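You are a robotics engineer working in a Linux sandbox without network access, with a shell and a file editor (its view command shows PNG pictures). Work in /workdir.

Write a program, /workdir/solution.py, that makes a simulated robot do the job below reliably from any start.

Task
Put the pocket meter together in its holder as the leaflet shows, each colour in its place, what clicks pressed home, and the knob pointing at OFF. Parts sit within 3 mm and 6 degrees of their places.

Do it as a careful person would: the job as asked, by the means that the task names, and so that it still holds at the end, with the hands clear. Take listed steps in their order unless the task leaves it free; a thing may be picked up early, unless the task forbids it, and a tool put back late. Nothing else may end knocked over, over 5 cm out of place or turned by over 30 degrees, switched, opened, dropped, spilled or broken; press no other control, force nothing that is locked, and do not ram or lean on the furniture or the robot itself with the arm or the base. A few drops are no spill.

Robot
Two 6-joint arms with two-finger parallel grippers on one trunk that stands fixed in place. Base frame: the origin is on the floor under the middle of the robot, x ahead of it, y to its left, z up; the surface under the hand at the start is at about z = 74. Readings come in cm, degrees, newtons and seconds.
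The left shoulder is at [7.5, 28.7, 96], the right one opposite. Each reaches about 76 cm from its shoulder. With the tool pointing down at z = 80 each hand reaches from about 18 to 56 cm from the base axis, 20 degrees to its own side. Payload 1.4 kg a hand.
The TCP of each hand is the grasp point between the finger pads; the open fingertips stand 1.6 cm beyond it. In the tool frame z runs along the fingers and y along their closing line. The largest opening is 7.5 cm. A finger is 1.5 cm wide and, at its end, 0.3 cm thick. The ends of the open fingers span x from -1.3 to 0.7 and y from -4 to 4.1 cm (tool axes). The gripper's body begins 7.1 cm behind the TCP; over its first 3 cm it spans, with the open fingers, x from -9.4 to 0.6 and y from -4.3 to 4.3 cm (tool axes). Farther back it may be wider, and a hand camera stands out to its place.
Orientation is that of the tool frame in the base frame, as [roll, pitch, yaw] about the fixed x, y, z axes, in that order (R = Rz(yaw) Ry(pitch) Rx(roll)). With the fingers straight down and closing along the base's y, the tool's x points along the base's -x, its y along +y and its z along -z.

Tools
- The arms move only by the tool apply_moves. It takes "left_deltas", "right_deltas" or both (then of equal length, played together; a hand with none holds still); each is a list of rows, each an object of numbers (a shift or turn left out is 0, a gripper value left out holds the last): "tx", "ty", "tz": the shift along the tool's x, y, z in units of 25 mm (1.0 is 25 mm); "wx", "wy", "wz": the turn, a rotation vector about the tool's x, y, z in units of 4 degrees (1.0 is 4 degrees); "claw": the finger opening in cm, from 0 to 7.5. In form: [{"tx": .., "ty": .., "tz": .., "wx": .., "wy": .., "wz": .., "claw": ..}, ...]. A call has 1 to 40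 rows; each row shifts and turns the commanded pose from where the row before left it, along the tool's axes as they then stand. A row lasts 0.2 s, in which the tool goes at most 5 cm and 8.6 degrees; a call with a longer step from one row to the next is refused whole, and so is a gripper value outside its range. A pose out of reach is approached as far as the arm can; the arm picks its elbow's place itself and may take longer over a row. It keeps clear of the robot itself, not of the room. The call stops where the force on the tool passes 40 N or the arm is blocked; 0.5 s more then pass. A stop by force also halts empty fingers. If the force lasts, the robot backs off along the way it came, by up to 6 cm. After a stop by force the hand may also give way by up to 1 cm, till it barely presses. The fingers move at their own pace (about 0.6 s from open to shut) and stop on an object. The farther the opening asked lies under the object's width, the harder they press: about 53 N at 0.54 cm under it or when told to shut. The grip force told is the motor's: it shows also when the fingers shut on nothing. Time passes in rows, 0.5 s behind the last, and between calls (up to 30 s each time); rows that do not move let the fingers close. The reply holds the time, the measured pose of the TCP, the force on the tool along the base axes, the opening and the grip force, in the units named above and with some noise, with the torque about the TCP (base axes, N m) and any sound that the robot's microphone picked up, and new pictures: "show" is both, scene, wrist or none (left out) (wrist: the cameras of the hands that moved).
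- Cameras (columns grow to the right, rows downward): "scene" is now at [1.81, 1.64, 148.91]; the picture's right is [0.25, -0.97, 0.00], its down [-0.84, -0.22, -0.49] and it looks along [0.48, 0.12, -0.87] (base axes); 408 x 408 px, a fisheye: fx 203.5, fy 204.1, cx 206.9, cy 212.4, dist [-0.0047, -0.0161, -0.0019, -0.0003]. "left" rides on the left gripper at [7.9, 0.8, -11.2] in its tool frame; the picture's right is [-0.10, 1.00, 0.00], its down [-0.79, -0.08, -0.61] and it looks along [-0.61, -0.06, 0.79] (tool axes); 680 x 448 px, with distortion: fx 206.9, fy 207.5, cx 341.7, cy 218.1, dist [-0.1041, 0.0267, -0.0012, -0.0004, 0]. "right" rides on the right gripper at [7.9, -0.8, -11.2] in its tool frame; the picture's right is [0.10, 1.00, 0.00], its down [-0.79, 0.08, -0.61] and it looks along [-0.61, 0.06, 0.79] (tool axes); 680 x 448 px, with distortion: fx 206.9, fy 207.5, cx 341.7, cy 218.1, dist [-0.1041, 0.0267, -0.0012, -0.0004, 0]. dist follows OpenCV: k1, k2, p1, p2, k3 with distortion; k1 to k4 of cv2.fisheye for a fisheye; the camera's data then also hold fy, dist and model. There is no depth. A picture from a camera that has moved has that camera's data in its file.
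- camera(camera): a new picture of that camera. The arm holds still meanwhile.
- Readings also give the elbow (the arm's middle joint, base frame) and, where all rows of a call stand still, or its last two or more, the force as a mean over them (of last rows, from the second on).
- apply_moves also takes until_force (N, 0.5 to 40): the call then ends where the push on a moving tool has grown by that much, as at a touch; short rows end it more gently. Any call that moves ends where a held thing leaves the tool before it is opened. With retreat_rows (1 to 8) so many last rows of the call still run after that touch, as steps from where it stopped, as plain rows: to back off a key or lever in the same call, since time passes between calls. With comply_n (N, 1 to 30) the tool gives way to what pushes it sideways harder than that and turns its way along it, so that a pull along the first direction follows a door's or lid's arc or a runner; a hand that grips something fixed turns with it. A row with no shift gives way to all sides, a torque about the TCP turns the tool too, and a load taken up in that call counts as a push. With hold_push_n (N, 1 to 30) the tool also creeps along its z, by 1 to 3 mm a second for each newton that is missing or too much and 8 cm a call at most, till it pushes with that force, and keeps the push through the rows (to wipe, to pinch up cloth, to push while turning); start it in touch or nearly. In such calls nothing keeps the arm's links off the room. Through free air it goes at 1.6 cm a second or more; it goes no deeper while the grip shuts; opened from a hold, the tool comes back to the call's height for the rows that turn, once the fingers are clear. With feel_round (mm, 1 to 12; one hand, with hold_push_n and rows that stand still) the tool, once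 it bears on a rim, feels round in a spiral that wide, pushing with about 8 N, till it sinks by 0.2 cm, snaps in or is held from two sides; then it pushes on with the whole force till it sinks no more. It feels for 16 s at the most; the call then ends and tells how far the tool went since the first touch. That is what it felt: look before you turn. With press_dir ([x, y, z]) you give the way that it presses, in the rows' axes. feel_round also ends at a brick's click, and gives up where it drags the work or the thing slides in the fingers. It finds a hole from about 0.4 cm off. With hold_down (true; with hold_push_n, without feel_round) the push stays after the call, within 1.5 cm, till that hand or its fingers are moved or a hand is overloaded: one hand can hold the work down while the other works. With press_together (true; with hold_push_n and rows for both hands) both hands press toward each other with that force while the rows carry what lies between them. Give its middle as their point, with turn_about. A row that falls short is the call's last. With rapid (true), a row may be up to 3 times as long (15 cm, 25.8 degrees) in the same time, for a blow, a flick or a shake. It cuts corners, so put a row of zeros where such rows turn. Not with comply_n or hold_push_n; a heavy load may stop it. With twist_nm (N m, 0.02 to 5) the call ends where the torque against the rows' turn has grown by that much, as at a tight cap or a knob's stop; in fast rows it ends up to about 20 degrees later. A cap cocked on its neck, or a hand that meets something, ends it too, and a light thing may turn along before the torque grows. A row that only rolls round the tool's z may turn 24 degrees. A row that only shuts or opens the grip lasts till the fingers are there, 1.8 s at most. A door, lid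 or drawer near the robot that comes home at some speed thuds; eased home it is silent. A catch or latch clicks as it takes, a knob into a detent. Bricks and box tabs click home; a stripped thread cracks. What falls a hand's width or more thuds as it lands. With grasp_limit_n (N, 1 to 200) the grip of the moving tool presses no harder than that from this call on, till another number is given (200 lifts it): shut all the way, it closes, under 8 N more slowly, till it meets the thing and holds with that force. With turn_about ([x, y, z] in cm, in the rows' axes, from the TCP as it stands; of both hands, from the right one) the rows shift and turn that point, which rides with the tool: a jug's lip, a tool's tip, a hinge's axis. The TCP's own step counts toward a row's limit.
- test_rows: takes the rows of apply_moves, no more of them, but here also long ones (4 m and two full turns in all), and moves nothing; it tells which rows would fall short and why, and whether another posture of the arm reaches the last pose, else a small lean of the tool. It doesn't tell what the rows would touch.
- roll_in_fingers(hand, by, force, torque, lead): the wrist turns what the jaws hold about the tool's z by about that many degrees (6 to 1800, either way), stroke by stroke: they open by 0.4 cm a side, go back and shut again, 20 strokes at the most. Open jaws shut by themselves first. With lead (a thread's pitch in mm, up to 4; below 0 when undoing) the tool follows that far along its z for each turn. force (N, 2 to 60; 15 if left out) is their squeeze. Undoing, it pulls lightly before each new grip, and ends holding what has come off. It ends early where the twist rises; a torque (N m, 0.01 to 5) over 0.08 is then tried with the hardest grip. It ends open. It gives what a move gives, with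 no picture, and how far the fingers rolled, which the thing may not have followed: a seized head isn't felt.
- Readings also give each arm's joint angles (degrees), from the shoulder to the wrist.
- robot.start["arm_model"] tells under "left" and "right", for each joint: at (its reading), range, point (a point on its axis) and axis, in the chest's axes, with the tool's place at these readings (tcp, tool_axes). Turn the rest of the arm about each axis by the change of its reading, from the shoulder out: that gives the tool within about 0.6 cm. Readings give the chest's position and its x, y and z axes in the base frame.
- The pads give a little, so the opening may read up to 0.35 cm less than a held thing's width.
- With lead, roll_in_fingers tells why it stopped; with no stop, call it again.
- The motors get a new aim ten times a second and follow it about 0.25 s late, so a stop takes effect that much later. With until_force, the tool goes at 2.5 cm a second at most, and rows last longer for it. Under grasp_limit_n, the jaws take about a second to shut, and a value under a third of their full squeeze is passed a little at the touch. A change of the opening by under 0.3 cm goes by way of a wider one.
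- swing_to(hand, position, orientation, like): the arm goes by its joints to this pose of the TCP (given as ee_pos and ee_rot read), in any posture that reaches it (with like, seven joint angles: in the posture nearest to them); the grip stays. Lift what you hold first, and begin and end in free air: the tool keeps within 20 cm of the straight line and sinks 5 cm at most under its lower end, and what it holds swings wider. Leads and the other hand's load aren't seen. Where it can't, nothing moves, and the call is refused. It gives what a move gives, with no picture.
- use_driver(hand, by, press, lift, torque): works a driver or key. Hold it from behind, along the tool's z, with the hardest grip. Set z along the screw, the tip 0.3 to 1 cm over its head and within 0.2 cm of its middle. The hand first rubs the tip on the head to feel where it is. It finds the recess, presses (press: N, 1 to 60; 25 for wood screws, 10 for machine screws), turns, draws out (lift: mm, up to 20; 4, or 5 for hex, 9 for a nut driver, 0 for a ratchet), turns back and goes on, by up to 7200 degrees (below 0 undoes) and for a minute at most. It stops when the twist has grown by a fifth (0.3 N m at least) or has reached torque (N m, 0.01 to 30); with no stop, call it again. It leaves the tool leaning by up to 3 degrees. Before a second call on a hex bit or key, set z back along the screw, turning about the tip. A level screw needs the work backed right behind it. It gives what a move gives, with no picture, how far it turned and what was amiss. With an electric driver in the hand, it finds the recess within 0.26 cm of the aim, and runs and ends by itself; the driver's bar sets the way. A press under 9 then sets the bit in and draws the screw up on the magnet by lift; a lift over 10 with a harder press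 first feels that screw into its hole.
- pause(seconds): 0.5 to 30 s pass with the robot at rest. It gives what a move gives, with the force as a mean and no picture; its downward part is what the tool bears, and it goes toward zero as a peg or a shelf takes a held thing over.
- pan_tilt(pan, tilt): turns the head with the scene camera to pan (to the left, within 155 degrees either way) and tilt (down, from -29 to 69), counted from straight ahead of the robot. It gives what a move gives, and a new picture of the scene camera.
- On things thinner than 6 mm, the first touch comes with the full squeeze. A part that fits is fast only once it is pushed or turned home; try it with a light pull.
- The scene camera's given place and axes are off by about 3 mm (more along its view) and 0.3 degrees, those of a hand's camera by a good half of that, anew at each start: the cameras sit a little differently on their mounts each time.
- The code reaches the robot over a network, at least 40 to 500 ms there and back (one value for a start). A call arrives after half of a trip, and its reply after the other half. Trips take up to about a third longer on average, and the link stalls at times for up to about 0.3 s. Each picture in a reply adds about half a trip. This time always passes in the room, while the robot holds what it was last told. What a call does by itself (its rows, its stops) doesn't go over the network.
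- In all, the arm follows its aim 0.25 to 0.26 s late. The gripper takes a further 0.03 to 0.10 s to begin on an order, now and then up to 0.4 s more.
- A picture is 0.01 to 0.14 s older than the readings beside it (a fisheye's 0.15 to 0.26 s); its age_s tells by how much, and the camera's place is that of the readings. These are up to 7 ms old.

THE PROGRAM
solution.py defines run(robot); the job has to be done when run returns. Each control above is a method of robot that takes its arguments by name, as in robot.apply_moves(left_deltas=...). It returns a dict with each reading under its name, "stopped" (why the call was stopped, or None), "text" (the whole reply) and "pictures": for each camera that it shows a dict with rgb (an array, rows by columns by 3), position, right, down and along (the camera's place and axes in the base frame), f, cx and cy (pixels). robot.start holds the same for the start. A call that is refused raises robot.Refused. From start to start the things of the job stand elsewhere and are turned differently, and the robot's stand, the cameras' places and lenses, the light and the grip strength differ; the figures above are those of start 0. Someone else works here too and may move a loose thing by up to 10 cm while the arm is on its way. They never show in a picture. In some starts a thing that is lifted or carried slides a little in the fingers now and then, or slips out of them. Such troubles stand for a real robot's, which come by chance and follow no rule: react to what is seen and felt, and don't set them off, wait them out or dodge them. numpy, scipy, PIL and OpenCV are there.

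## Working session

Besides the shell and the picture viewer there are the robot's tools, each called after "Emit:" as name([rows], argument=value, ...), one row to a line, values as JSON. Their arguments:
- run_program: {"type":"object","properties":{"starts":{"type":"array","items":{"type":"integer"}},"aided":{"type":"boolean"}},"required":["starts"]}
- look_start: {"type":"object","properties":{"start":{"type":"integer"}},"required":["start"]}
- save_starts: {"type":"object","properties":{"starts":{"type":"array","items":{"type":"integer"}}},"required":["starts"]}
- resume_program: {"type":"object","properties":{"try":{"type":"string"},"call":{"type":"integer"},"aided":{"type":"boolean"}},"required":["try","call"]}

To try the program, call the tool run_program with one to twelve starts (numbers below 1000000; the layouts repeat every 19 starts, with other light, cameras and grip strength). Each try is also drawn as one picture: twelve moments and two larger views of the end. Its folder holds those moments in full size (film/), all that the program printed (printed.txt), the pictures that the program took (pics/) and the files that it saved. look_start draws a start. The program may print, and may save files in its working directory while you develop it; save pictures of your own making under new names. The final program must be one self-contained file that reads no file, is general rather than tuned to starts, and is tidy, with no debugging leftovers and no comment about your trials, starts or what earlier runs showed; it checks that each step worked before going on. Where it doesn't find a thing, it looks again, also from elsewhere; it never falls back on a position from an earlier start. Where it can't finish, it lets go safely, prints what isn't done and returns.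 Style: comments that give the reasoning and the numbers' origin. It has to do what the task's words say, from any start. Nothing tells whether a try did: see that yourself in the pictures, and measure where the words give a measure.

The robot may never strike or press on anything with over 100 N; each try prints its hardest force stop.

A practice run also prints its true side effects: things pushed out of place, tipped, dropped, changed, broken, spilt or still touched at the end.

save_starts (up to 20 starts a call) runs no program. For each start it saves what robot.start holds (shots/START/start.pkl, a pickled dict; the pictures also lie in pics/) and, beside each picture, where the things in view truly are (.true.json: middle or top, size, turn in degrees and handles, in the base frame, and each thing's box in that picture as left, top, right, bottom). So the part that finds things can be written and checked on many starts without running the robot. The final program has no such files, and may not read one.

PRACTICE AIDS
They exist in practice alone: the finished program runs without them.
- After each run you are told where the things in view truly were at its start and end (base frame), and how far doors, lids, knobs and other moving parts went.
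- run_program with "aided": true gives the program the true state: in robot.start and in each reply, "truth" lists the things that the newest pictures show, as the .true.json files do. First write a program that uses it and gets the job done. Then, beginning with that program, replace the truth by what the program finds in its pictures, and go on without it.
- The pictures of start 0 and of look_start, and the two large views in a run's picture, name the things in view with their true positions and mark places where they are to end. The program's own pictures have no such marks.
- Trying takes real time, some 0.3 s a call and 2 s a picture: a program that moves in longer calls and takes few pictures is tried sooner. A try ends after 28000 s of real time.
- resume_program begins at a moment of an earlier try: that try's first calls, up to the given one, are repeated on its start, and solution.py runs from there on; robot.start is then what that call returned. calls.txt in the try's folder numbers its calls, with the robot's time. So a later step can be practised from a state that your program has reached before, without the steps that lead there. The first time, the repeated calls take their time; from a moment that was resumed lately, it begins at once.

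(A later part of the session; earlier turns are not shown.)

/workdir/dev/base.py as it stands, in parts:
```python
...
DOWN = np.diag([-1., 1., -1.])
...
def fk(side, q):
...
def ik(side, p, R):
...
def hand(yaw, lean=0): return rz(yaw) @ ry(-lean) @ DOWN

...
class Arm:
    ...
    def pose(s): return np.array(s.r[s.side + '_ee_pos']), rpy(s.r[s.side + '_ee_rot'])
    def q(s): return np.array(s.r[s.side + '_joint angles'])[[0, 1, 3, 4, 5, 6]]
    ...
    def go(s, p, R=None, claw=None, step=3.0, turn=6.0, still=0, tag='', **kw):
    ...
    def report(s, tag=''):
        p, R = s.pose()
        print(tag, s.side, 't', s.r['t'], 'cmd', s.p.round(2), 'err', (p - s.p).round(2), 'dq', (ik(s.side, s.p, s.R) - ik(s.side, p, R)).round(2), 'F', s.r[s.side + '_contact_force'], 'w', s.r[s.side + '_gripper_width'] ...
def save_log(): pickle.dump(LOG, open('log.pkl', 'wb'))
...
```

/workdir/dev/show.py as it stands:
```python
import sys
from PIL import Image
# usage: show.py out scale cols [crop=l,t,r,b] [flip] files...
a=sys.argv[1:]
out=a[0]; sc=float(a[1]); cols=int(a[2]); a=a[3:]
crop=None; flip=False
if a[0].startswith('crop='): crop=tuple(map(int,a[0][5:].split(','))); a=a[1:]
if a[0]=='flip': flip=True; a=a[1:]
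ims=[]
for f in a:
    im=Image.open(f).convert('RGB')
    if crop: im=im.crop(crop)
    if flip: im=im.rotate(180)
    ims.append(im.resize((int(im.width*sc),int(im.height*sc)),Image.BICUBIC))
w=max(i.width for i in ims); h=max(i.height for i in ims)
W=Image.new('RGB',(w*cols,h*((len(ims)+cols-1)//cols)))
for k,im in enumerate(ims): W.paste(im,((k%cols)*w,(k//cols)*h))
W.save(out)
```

View /tmp/a.png

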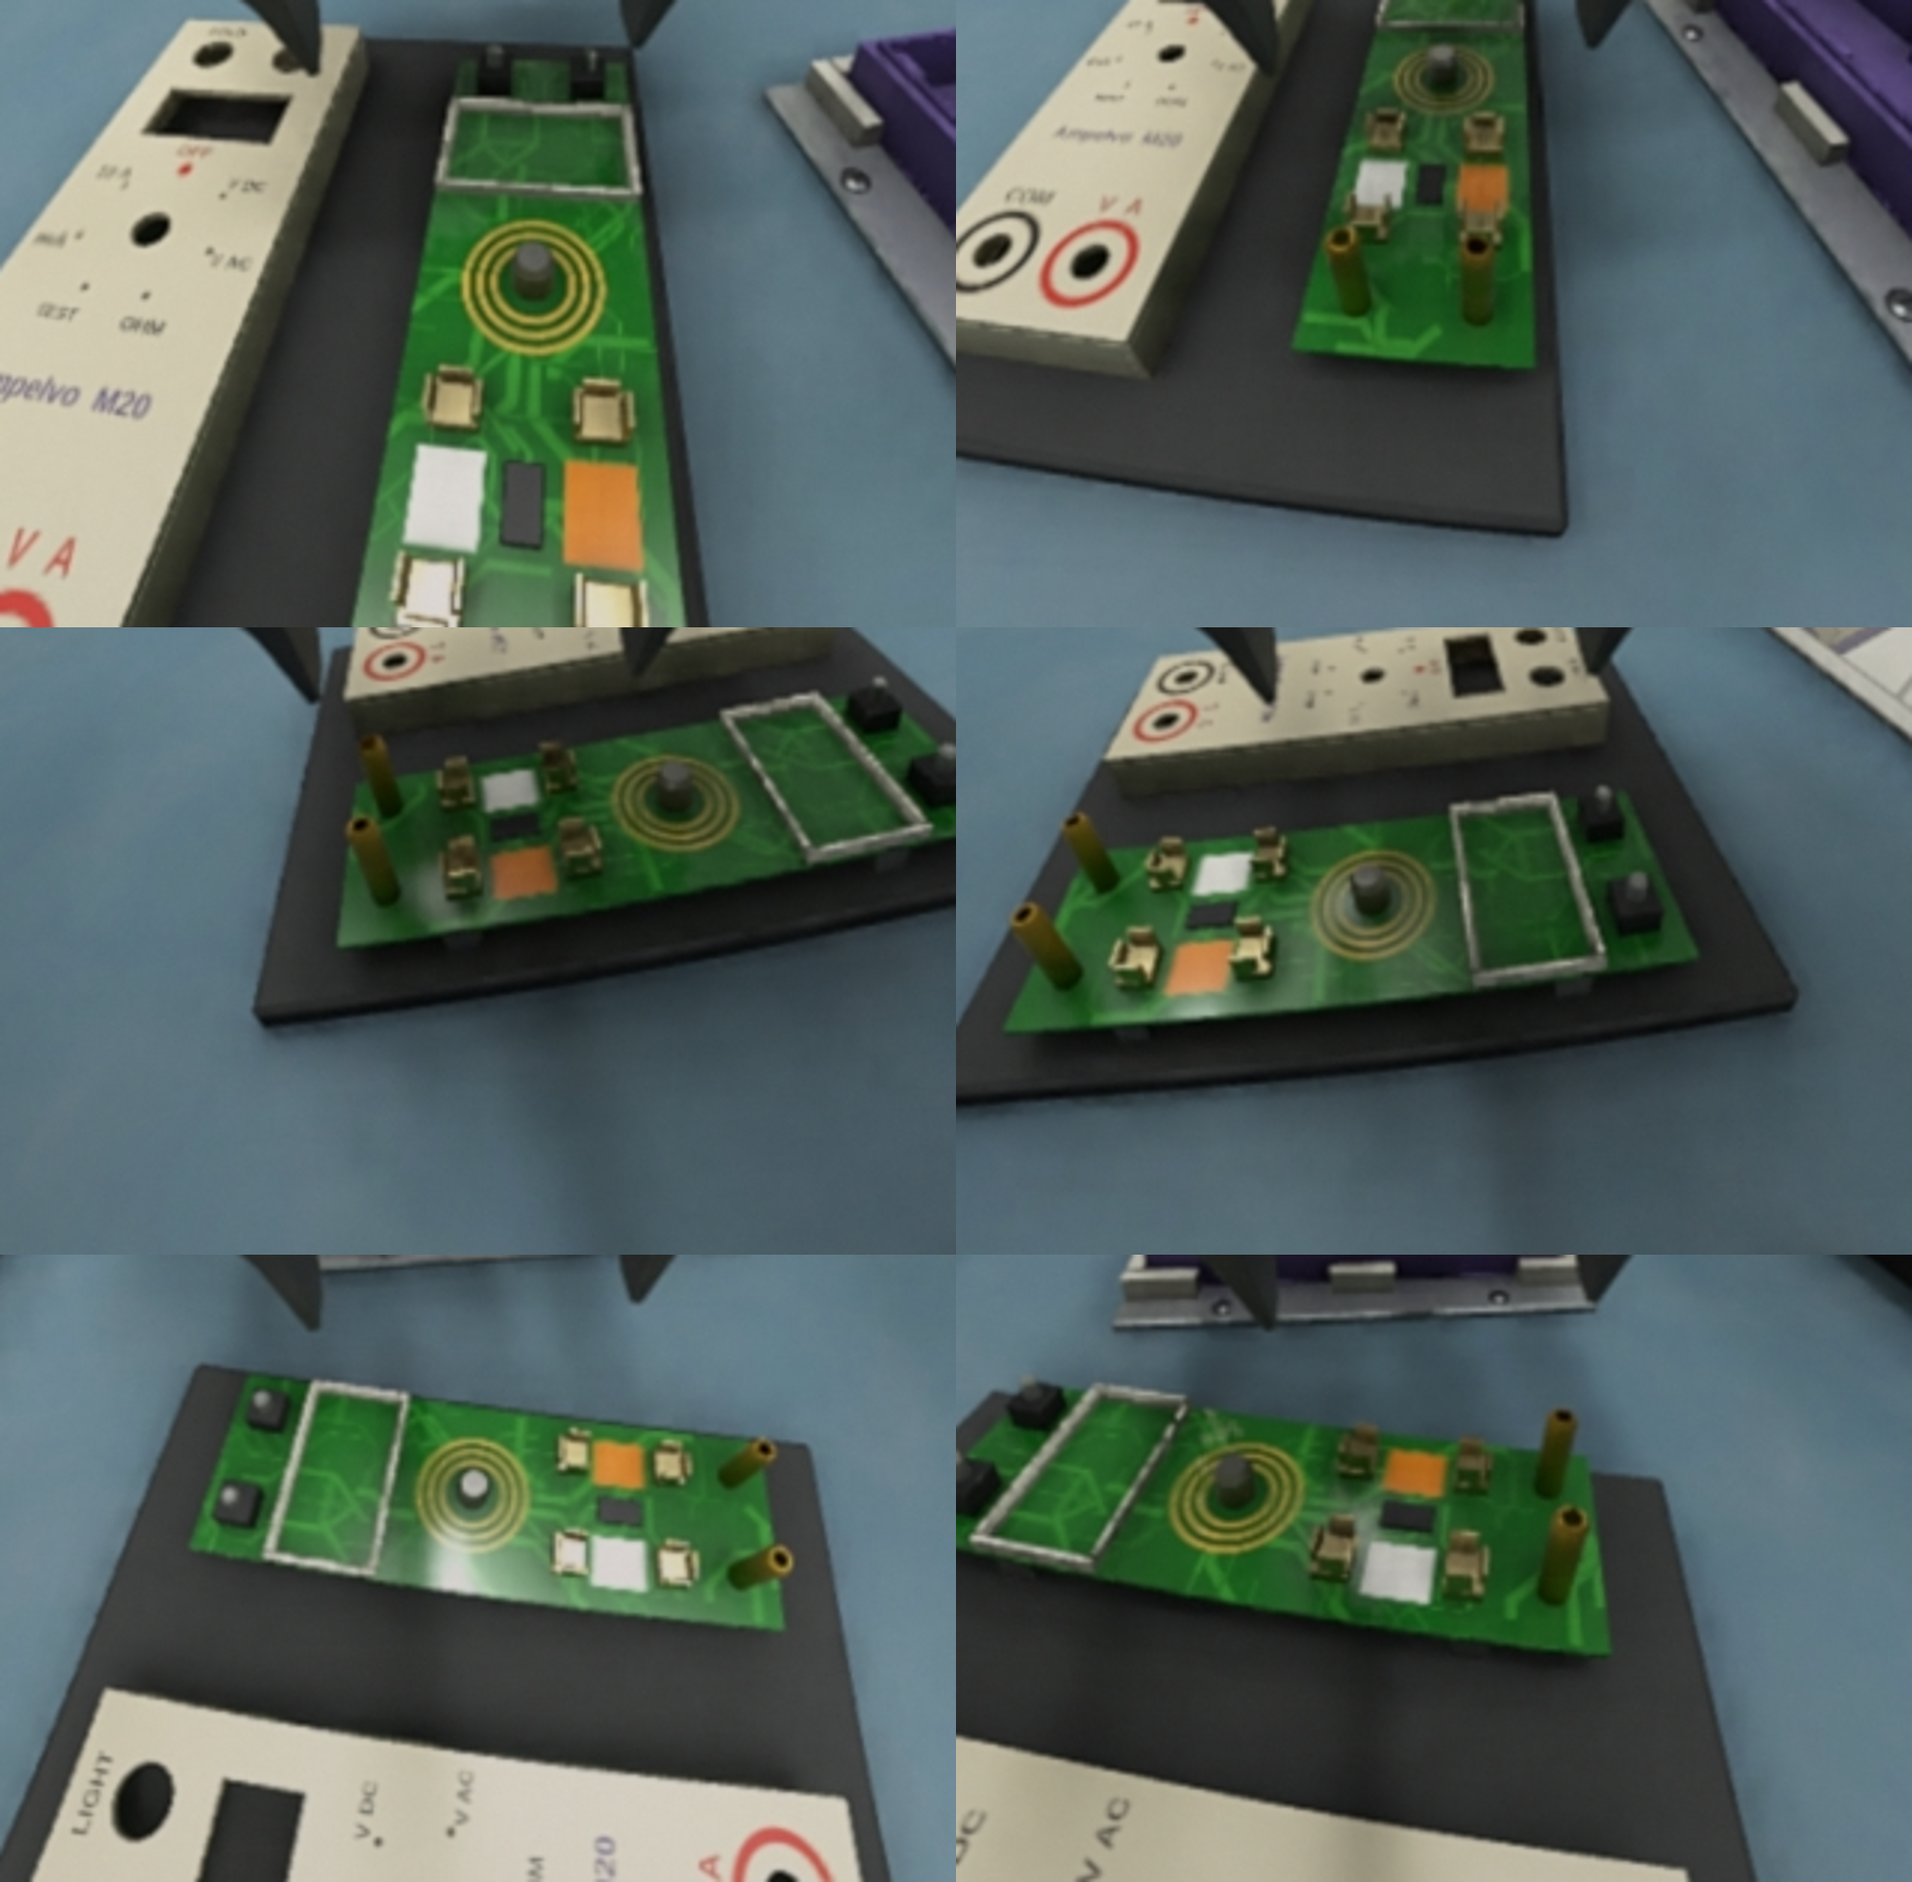

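```bash
cd /workdir/dev; P=../runs/004_start3/pics; python3 show.py /tmp/a.png 3 2 crop=180,0,500,210 flip $P/{054,055,068,071,076,078}_right.png
```

```text
(no output)
```

View /tmp/a.png

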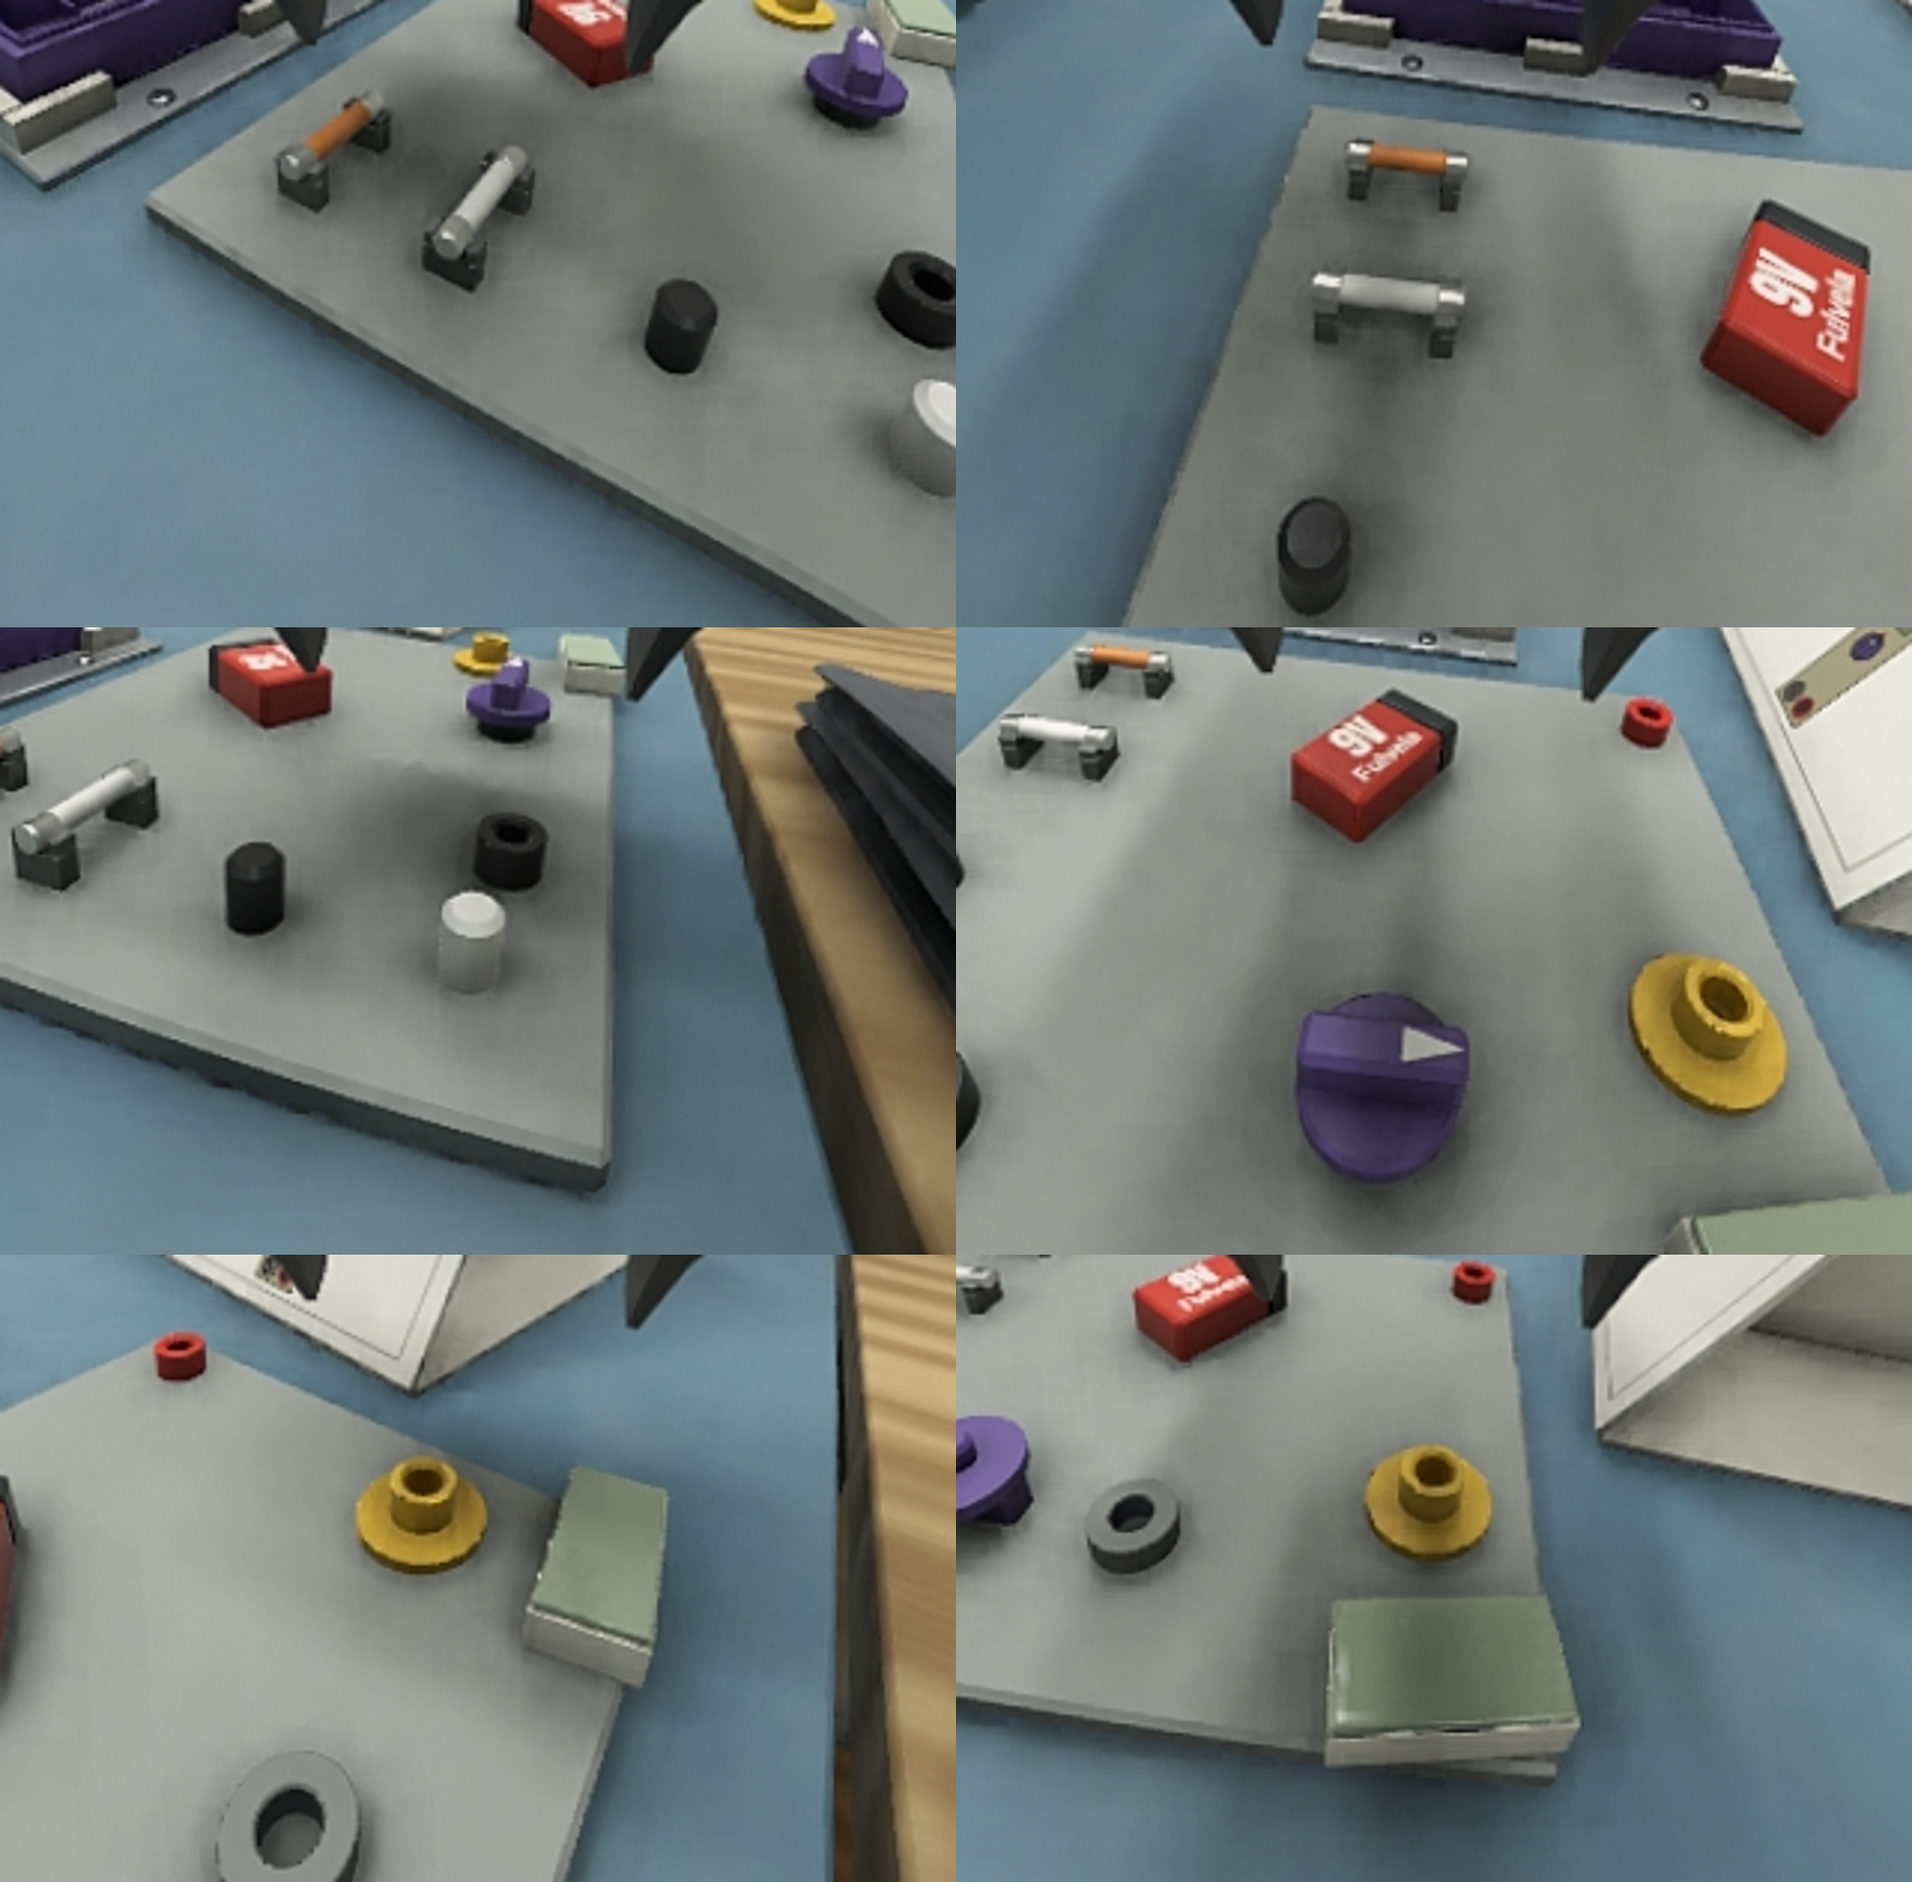

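```bash
cd /workdir/dev; python3 - <<'E'
import pickle,json
from base import *
L=pickle.load(open('../runs/004_start3/log.pkl','rb'))
for e in L[-14:]:
    r=e['r']
    k=[t for t in r.get('truth',[]) if t['name']=='range knob'] if isinstance(r.get('truth'),list) else r.get('truth')
    print(r['t'],r[e['side']+'_ee_pos'],r[e['side']+'_ee_rot'],[ {a:b for a,b in t.items() if a not in('name','box')} for t in k] if isinstance(k,list) else str(k)[:300])
from PIL import Image
W=Image.new('RGB',(300*7,300*3))
for i in range(19):
    best=None
    for c in ('right','left'):
        for t in json.load(open(f'../shots/{i}/pics/000_{c}.true.json'))['things']:
            if t['name']=='range knob':
                b=t['box']; a=(b[2]-b[0])*(b[3]-b[1])
                if best is None or a>best[0]: best=(a,c,b)
    if best:
        b=best[2]; cx,cy=(b[0]+b[2])//2,(b[1]+b[3])//2
        W.paste(Image.open(f'../shots/{i}/pics/000_{best[1]}.png').crop((cx-25,cy-25,cx+25,cy+25)).rotate(180).resize((296,296),Image.BICUBIC),((i%7)*300,(i//7)*300))
W.save('/tmp/a.png')
E
```

```text
138.7 [36.08, -6.25, 80.53] [-178.7, 25.0, -90.4] [{'centre': [44.4, -9.0, 76.0], 'size': [2.8, 2.8, 2.2], 'yaw': -88.0, 'tilt': 0, 'foot_top_z': [74.9, 77.1]}]
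142.6 [39.01, -7.12, 80.73] [179.0, 11.1, -153.9] [{'centre': [44.4, -9.0, 76.0], 'size': [2.8, 2.8, 2.2], 'yaw': -88.0, 'tilt': 0, 'foot_top_z': [74.9, 77.1]}]
147.0 [37.4, -11.46, 79.6] [-179.3, 23.8, 120.4] [{'centre': [44.4, -9.0, 76.0], 'size': [2.8, 2.8, 2.2], 'yaw': -88.0, 'tilt': 0, 'foot_top_z': [74.9, 77.1]}]
150.8 [38.09, -9.03, 79.67] [-179.0, 38.8, -170.6] [{'centre': [44.4, -9.0, 76.0], 'size': [2.8, 2.8, 2.2], 'yaw': -88.0, 'tilt': 0, 'foot_top_z': [74.9, 77.1]}]
153.1 [46.28, -3.72, 81.05] [-180.0, 31.7, -155.7] [{'centre': [44.4, -9.0, 76.0], 'size': [2.8, 2.8, 2.2], 'yaw': -88.0, 'tilt': 0, 'foot_top_z': [74.9, 77.1]}]
156.8 [44.1, -2.35, 80.95] [-178.7, 25.0, -90.6] [{'centre': [44.4, -9.0, 76.0], 'size': [2.8, 2.8, 2.2], 'yaw': -88.0, 'tilt': 0, 'foot_top_z': [74.9, 77.1]}]
160.6 [47.19, -3.11, 81.08] [179.1, 11.4, -154.2] [{'centre': [44.4, -9.0, 76.0], 'size': [2.8, 2.8, 2.2], 'yaw': -88.0, 'tilt': 0, 'foot_top_z': [74.9, 77.1]}]
165.0 [45.49, -7.57, 79.25] [-179.4, 24.1, 120.4] [{'centre': [41.9, -9.0, 76.5], 'size': [2.8, 2.8, 2.2], 'yaw': -89.0, 'tilt': 120, 'foot_top_z': [74.8, 78.3]}]
168.9 [45.99, -5.11, 79.21] [-178.9, 38.7, -170.6] [{'centre': [40.3, -9.0, 75.9], 'size': [2.8, 2.8, 2.2], 'yaw': -89.0, 'tilt': 180, 'foot_top_z': [74.8, 76.9]}]
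171.1 [52.55, -6.96, 81.2] [-179.7, 31.7, -156.1] [{'centre': [40.3, -9.0, 75.9], 'size': [2.8, 2.8, 2.2], 'yaw': -89.0, 'tilt': 180, 'foot_top_z': [74.8, 76.9]}]
174.8 [50.17, -5.43, 81.01] [-178.3, 24.9, -90.6] [{'centre': [40.3, -9.0, 75.9], 'size': [2.8, 2.8, 2.2], 'yaw': -89.0, 'tilt': 180, 'foot_top_z': [74.8, 76.9]}]
181.2 [51.38, -10.2, 80.98] [178.7, 24.2, 119.7] [{'centre': [40.3, -9.0, 75.9], 'size': [2.8, 2.8, 2.2], 'yaw': -89.0, 'tilt': 180, 'foot_top_z': [74.8, 76.9]}]
185.1 [51.79, -7.97, 78.85] [-179.3, 37.9, -171.0] [{'centre': [40.3, -9.0, 75.9], 'size': [2.8, 2.8, 2.2], 'yaw': -89.0, 'tilt': 180, 'foot_top_z': [74.8, 76.9]}]
188.6 [35.38, -29.93, 96.92] [-179.2, 0.2, 178.6] [{'centre': [40.3, -9.0, 75.9], 'size': [2.8, 2.8, 2.2], 'yaw': -89.0, 'tilt': 180, 'foot_top_z': [74.8, 76.9]}]Traceback (most recent call last):
  File "<stdin>", line 15, in <module>
KeyError: 'box'
```

View /tmp/a.png

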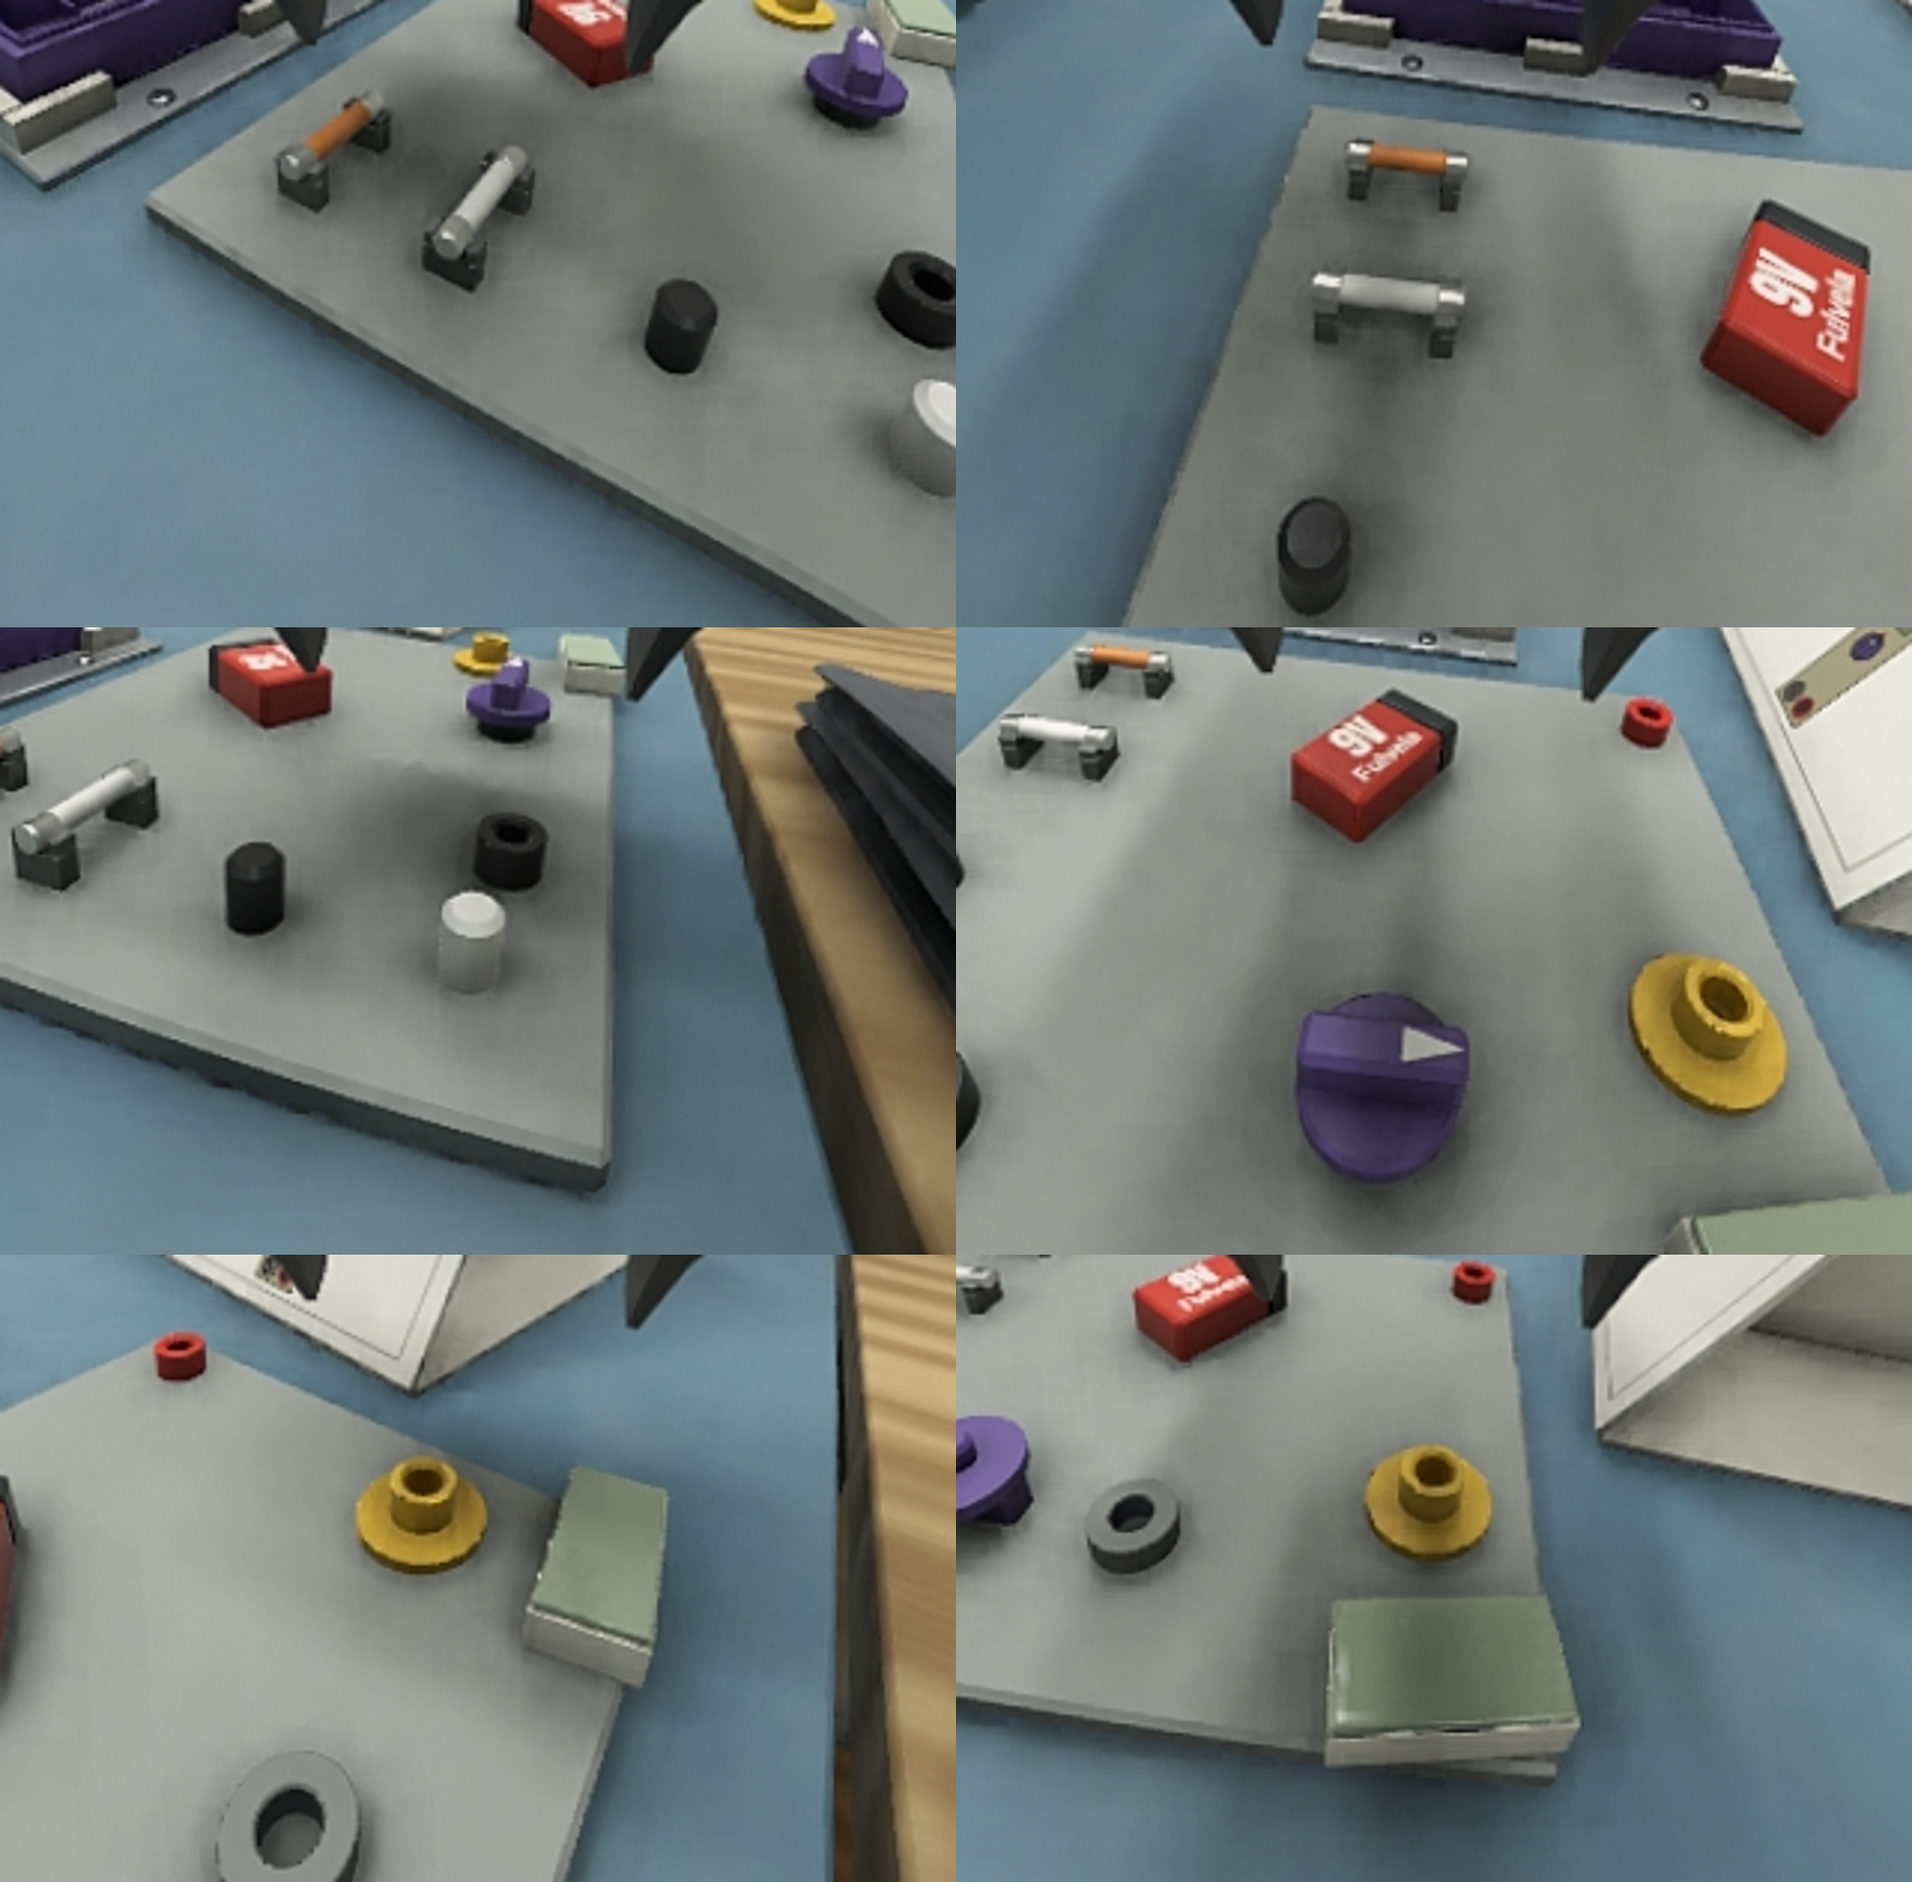

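```bash
cd /workdir/dev; python3 - <<'E'
import pickle,json
from PIL import Image, ImageDraw
W=Image.new('RGB',(240*7,240*3))
jobs=[(i,'range knob') for i in range(19)]+[(2,'display block'),(11,'display block')]
for n,(i,name) in enumerate(jobs):
    best=None
    for c in ('right','left'):
        for t in json.load(open(f'../shots/{i}/pics/000_{c}.true.json'))['things']:
            if t['name']==name and 'box' in t:
                b=t['box']; a=(b[2]-b[0])*(b[3]-b[1])
                if best is None or a>best[0]: best=(a,c,b)
    if best:
        b=best[2]; cx,cy=(b[0]+b[2])//2,(b[1]+b[3])//2
        W.paste(Image.open(f'../shots/{i}/pics/000_{best[1]}.png').crop((cx-25,cy-25,cx+25,cy+25)).rotate(180).resize((236,236),Image.BICUBIC),((n%7)*240,(n//7)*240))
    ImageDraw.Draw(W).text(((n%7)*240+3,(n//7)*240+3),str(i),fill='yellow')
W.save('/tmp/a.png')
E
```

```text
(no output)
```

View /tmp/a.png

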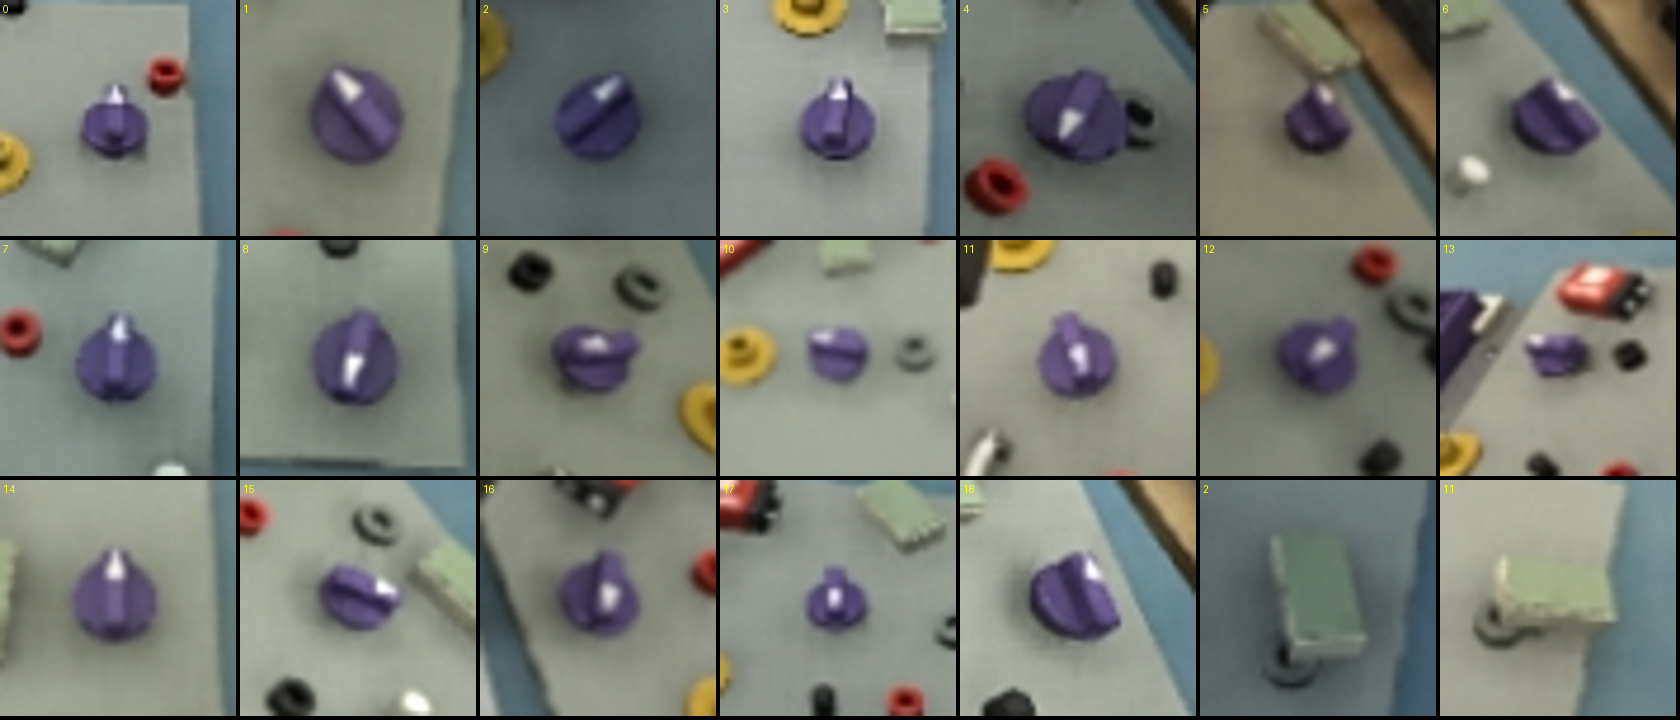

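```bash
cd /workdir/dev; cat > e4.py <<'E'
def run(robot):
    L, R = Arm(robot, 'left'), Arm(robot, 'right')
    R.go([25, -40, 98], DOWN)
    L.go([42, 13, 90], hand(0, 10))
    L.go([42, 13, 83], hand(0, 10), show='wrist', still=2)
    q0 = ik('left', L.p, L.R)
    seq = list(np.arange(0.25, 3.1, 0.25)) + list(np.arange(2.75, -3.1, -0.25)) + [-2, -1, 0, 0.5, 0.6, 0.7, 0.8, 0.9, 1.0, 1.1, 1.2, 1.2, 1.2, 1.5, 2, 3]
    sc = np.array([0.4, 1, -1, 1, 0.8, 0.8])
    for i, a in enumerate(seq):
        p, Rm = fk('left', q0 + a * sc)
        L.go(p, Rm, tag='sweep', **(dict(show='wrist') if i % 3 == 2 else {}))
        print(round(a, 2), (ik('left', *L.pose()) - q0).round(2), (L.q() - q0).round(1), L.r['left_contact_force'], L.r['left_wrist_torque'])
    # finger shapes against the bright wall / table
    L.go([42, 20, 92], hand(0, 10))
    for c in (7.5, 6, 5, 4, 3, 2, 1, 0.5, 0):
        L.go(L.p, L.R, claw=c, still=3, show='wrist', tag='claw'); L.report(f'claw {c}')
    # look at the left fingers from the right camera
    L.go([42, 8, 90], hand(0, 0), claw=3)
    R.go([35, -15, 92], hand(60, 40))
    for p, yaw, lean in [([40, -2, 91], 75, 50), ([36, -1, 90], 60, 60), ([46, 0, 90], 95, 60)]:
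        R.go(p, hand(yaw, lean), show='wrist', still=2, tag='fingers'); R.report()
    R.go([35, -15, 92], hand(60, 40))
    r = robot.apply_moves(left_deltas=[dict(tx=-1.9)] * 8); print(r['text'])
    save_log()
E
cat base.py e4.py > ../solution.py
```

```text
(no output)
```

Emit:
run_program(starts=[6], aided=true)

```text
start 6: the program ran to its end; ended at 90 s after 72 calls; force stops 0; side effects: none; picture: runs/006_start6/film.png
truly, at the start (base frame, cm): meter board middle [37.5, 27.3, 77.1], turned -102.0 degrees; display block middle [50.2, -7.5, 75.5], turned -82.0 degrees; switch rotor middle [37.7, -10.5, 75.5], turned 128.0 degrees; block battery middle [49.0, 1.7, 75.6], turned -82.0 degrees; white fuse middle [33.1, -3.2, 75.9], turned -82.0 degrees; orange fuse middle [32.6, 0.7, 75.9], turned -82.0 degrees; white button middle [42.3, -4.4, 75.5], turned -91.0 degrees; black button middle [45.5, -2.1, 75.5], turned -164.0 degrees; meter front shell middle [39.3, 35.8, 75.7], turned -102.0 degrees; range knob middle [44.2, -9.3, 76.0], turned -82.0 degrees; black socket collar middle [38.5, 3.5, 75.3], turned -33.0 degrees; red socket collar middle [38.1, -5.0, 75.3], turned -82.0 degrees; parts board middle [38.5, 31.7, 74.9], turned -102.0 degrees; meter back shell middle [38.5, 13.0, 75.8], turned -90.0 degrees; parts board middle [41.5, -4.1, 75.0], turned -82.0 degrees; folded grey t-shirt middle [36.9, -33.7, 76.9], turned -89.0 degrees
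truly, at the end (base frame, cm): meter board middle [37.5, 27.3, 77.1], turned -102.0 degrees; display block middle [50.2, -7.5, 75.5], turned -82.0 degrees; switch rotor middle [37.7, -10.5, 75.5], turned 128.0 degrees; block battery middle [49.0, 1.7, 75.6], turned -82.0 degrees; white fuse middle [33.1, -3.2, 75.9], turned -82.0 degrees; orange fuse middle [32.6, 0.7, 75.9], turned -82.0 degrees; white button middle [42.3, -4.4, 75.5], turned -91.0 degrees; black button middle [45.5, -2.1, 75.5], turned -164.0 degrees; meter front shell middle [39.3, 35.8, 75.7], turned -102.0 degrees; range knob middle [44.2, -9.3, 76.0], turned -82.0 degrees; black socket collar middle [38.5, 3.5, 75.3], turned -33.0 degrees; red socket collar middle [38.1, -5.0, 75.3], turned -82.0 degrees; meter back shell middle [38.5, 13.0, 75.8], turned -90.0 degrees; parts board middle [41.5, -4.1, 75.0], turned -82.0 degrees; pocket meter leaflet middle [69.3, 9.2, 87.3], turned -95.0 degrees; folded grey t-shirt middle [36.9, -33.7, 76.9], turned -89.0 degrees
20. 92.] err [-0.22  0.13 -1.16] dq [ 0.03 -1.52 -0.52  0.27 -0.37 -0.83] F [-0.2, -0.2, -1.5] w 7.51 0.1 
claw 6 left t 62.1 cmd [42. 20. 92.] err [-0.21  0.1  -1.13] dq [-0.06 -1.57 -0.37  0.16 -0.46 -0.72] F [1.1, 0.0, -1.5] w 6.0 0.1 
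claw 5 left t 64.2 cmd [42. 20. 92.] err [-0.19  0.11 -1.11] dq [-0.05 -1.51 -0.41  0.23 -0.48 -0.71] F [0.9, -0.9, -1.4] w 5.01 0.1 
claw 4 left t 66.0 cmd [42. 20. 92.] err [-0.27  0.14 -1.11] dq [-0.01 -1.51 -0.43  0.05 -0.42 -0.68] F [-1.5, 0.6, -1.2] w 4.01 0.1 
claw 3 left t 67.8 cmd [42. 20. 92.] err [-0.24  0.15 -1.08] dq [-0.01 -1.46 -0.42  0.11 -0.42 -0.48] F [0.7, -0.6, -1.0] w 3.01 0.2 
claw 2 left t 69.7 cmd [42. 20. 92.] err [-0.24  0.11 -1.03] dq [-0.07 -1.46 -0.3  -0.01 -0.42 -0.44] F [0.9, -0.2, -1.5] w 2.0 0.2 
claw 1 left t 71.5 cmd [42. 20. 92.] err [-0.23  0.12 -1.02] dq [-0.05 -1.47 -0.26 -0.04 -0.43 -0.51] F [-0.4, -0.2, -1.4] w 1.01 0.0 
claw 0.5 left t 73.5 cmd [42. 20. 92.] err [-0.21  0.12 -0.99] dq [-0.05 -1.41 -0.28  0.01 -0.45 -0.52] F [-1.4, 0.4, -1.3] w 0.62 0.1 
claw 0 left t 75.2 cmd [42. 20. 92.] err [-0.17  0.12 -0.98] dq [ 0.01 -1.47 -0.17 -0.01 -0.35 -0.46] F [-0.1, -0.2, -1.4] w 0.0 42.2 
 right t 82.3 cmd [40. -2. 91.] err [-0.24 -0.72 -0.29] dq [ 0.14  0.68 -0.68 -1.18 -1.41  0.32] F [-2.7, -1.7, 0.2] w 7.51 0.1 
 right t 84.4 cmd [36. -1. 90.] err [ 0.02 -0.12 -0.66] dq [ 0.38 -1.15  0.58 -0.93  0.81  0.84] F [3.6, 1.4, -0.5] w 7.51 0.1 
 right t 86.8 cmd [46.  0. 90.] err [ 0.03 -0.16  0.21] dq [-0.07  1.15 -1.31  1.37 -1.08 -0.91] F [-3.9, 0.2, 0.4] w 7.51 0.1 
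t: 90.2
left_ee_pos: [47.02, 7.63, 89.73]
left_ee_rot: [-179.7, 1.9, -179.2]
left_contact_force: [-6.5, 3.3, -0.7]
left_wrist_torque: [-0.01, -0.15, 0.04]
left_gripper_width: 2.99
left_grip_force: 0.0
left_joint angles: [26.3, 61.2, 0.0, 30.7, 86.3, 90.6, 27.1]
left_elbow: [28.57, 18.83, 108.76]
left hand out of reach, approached as far as the arm can: row 2 (row 2: joint 4 at its end (1 is at the shoulder); short by 5.0 cm and 0.0 degrees)
right_ee_pos: [35.56, -14.47, 92.03]
right_ee_rot: [-179.0, 41.0, -117.9]
right_contact_force: [2.2, 1.4, 0.3]
right_wrist_torque: [0.03, -0.07, 0.02]
right_gripper_width: 7.51
right_grip_force: 0.1
right_joint angles: [19.2, -5.5, 0.0, 129.2, 23.1, 64.3, -34.8]
right_elbow: [5.66, -30.33, 122.19]
left joints allow a turn about the tool's z of: [10.0, -90.0]
chest position: [-0.01, -0.0, 96.0]
chest axes: [[1.0, 0.0, 0.0], [0.0, 1.0, 0.0], [0.0, 0.0, 1.0]]
head pan, tilt: [16.3, 40.1]
```

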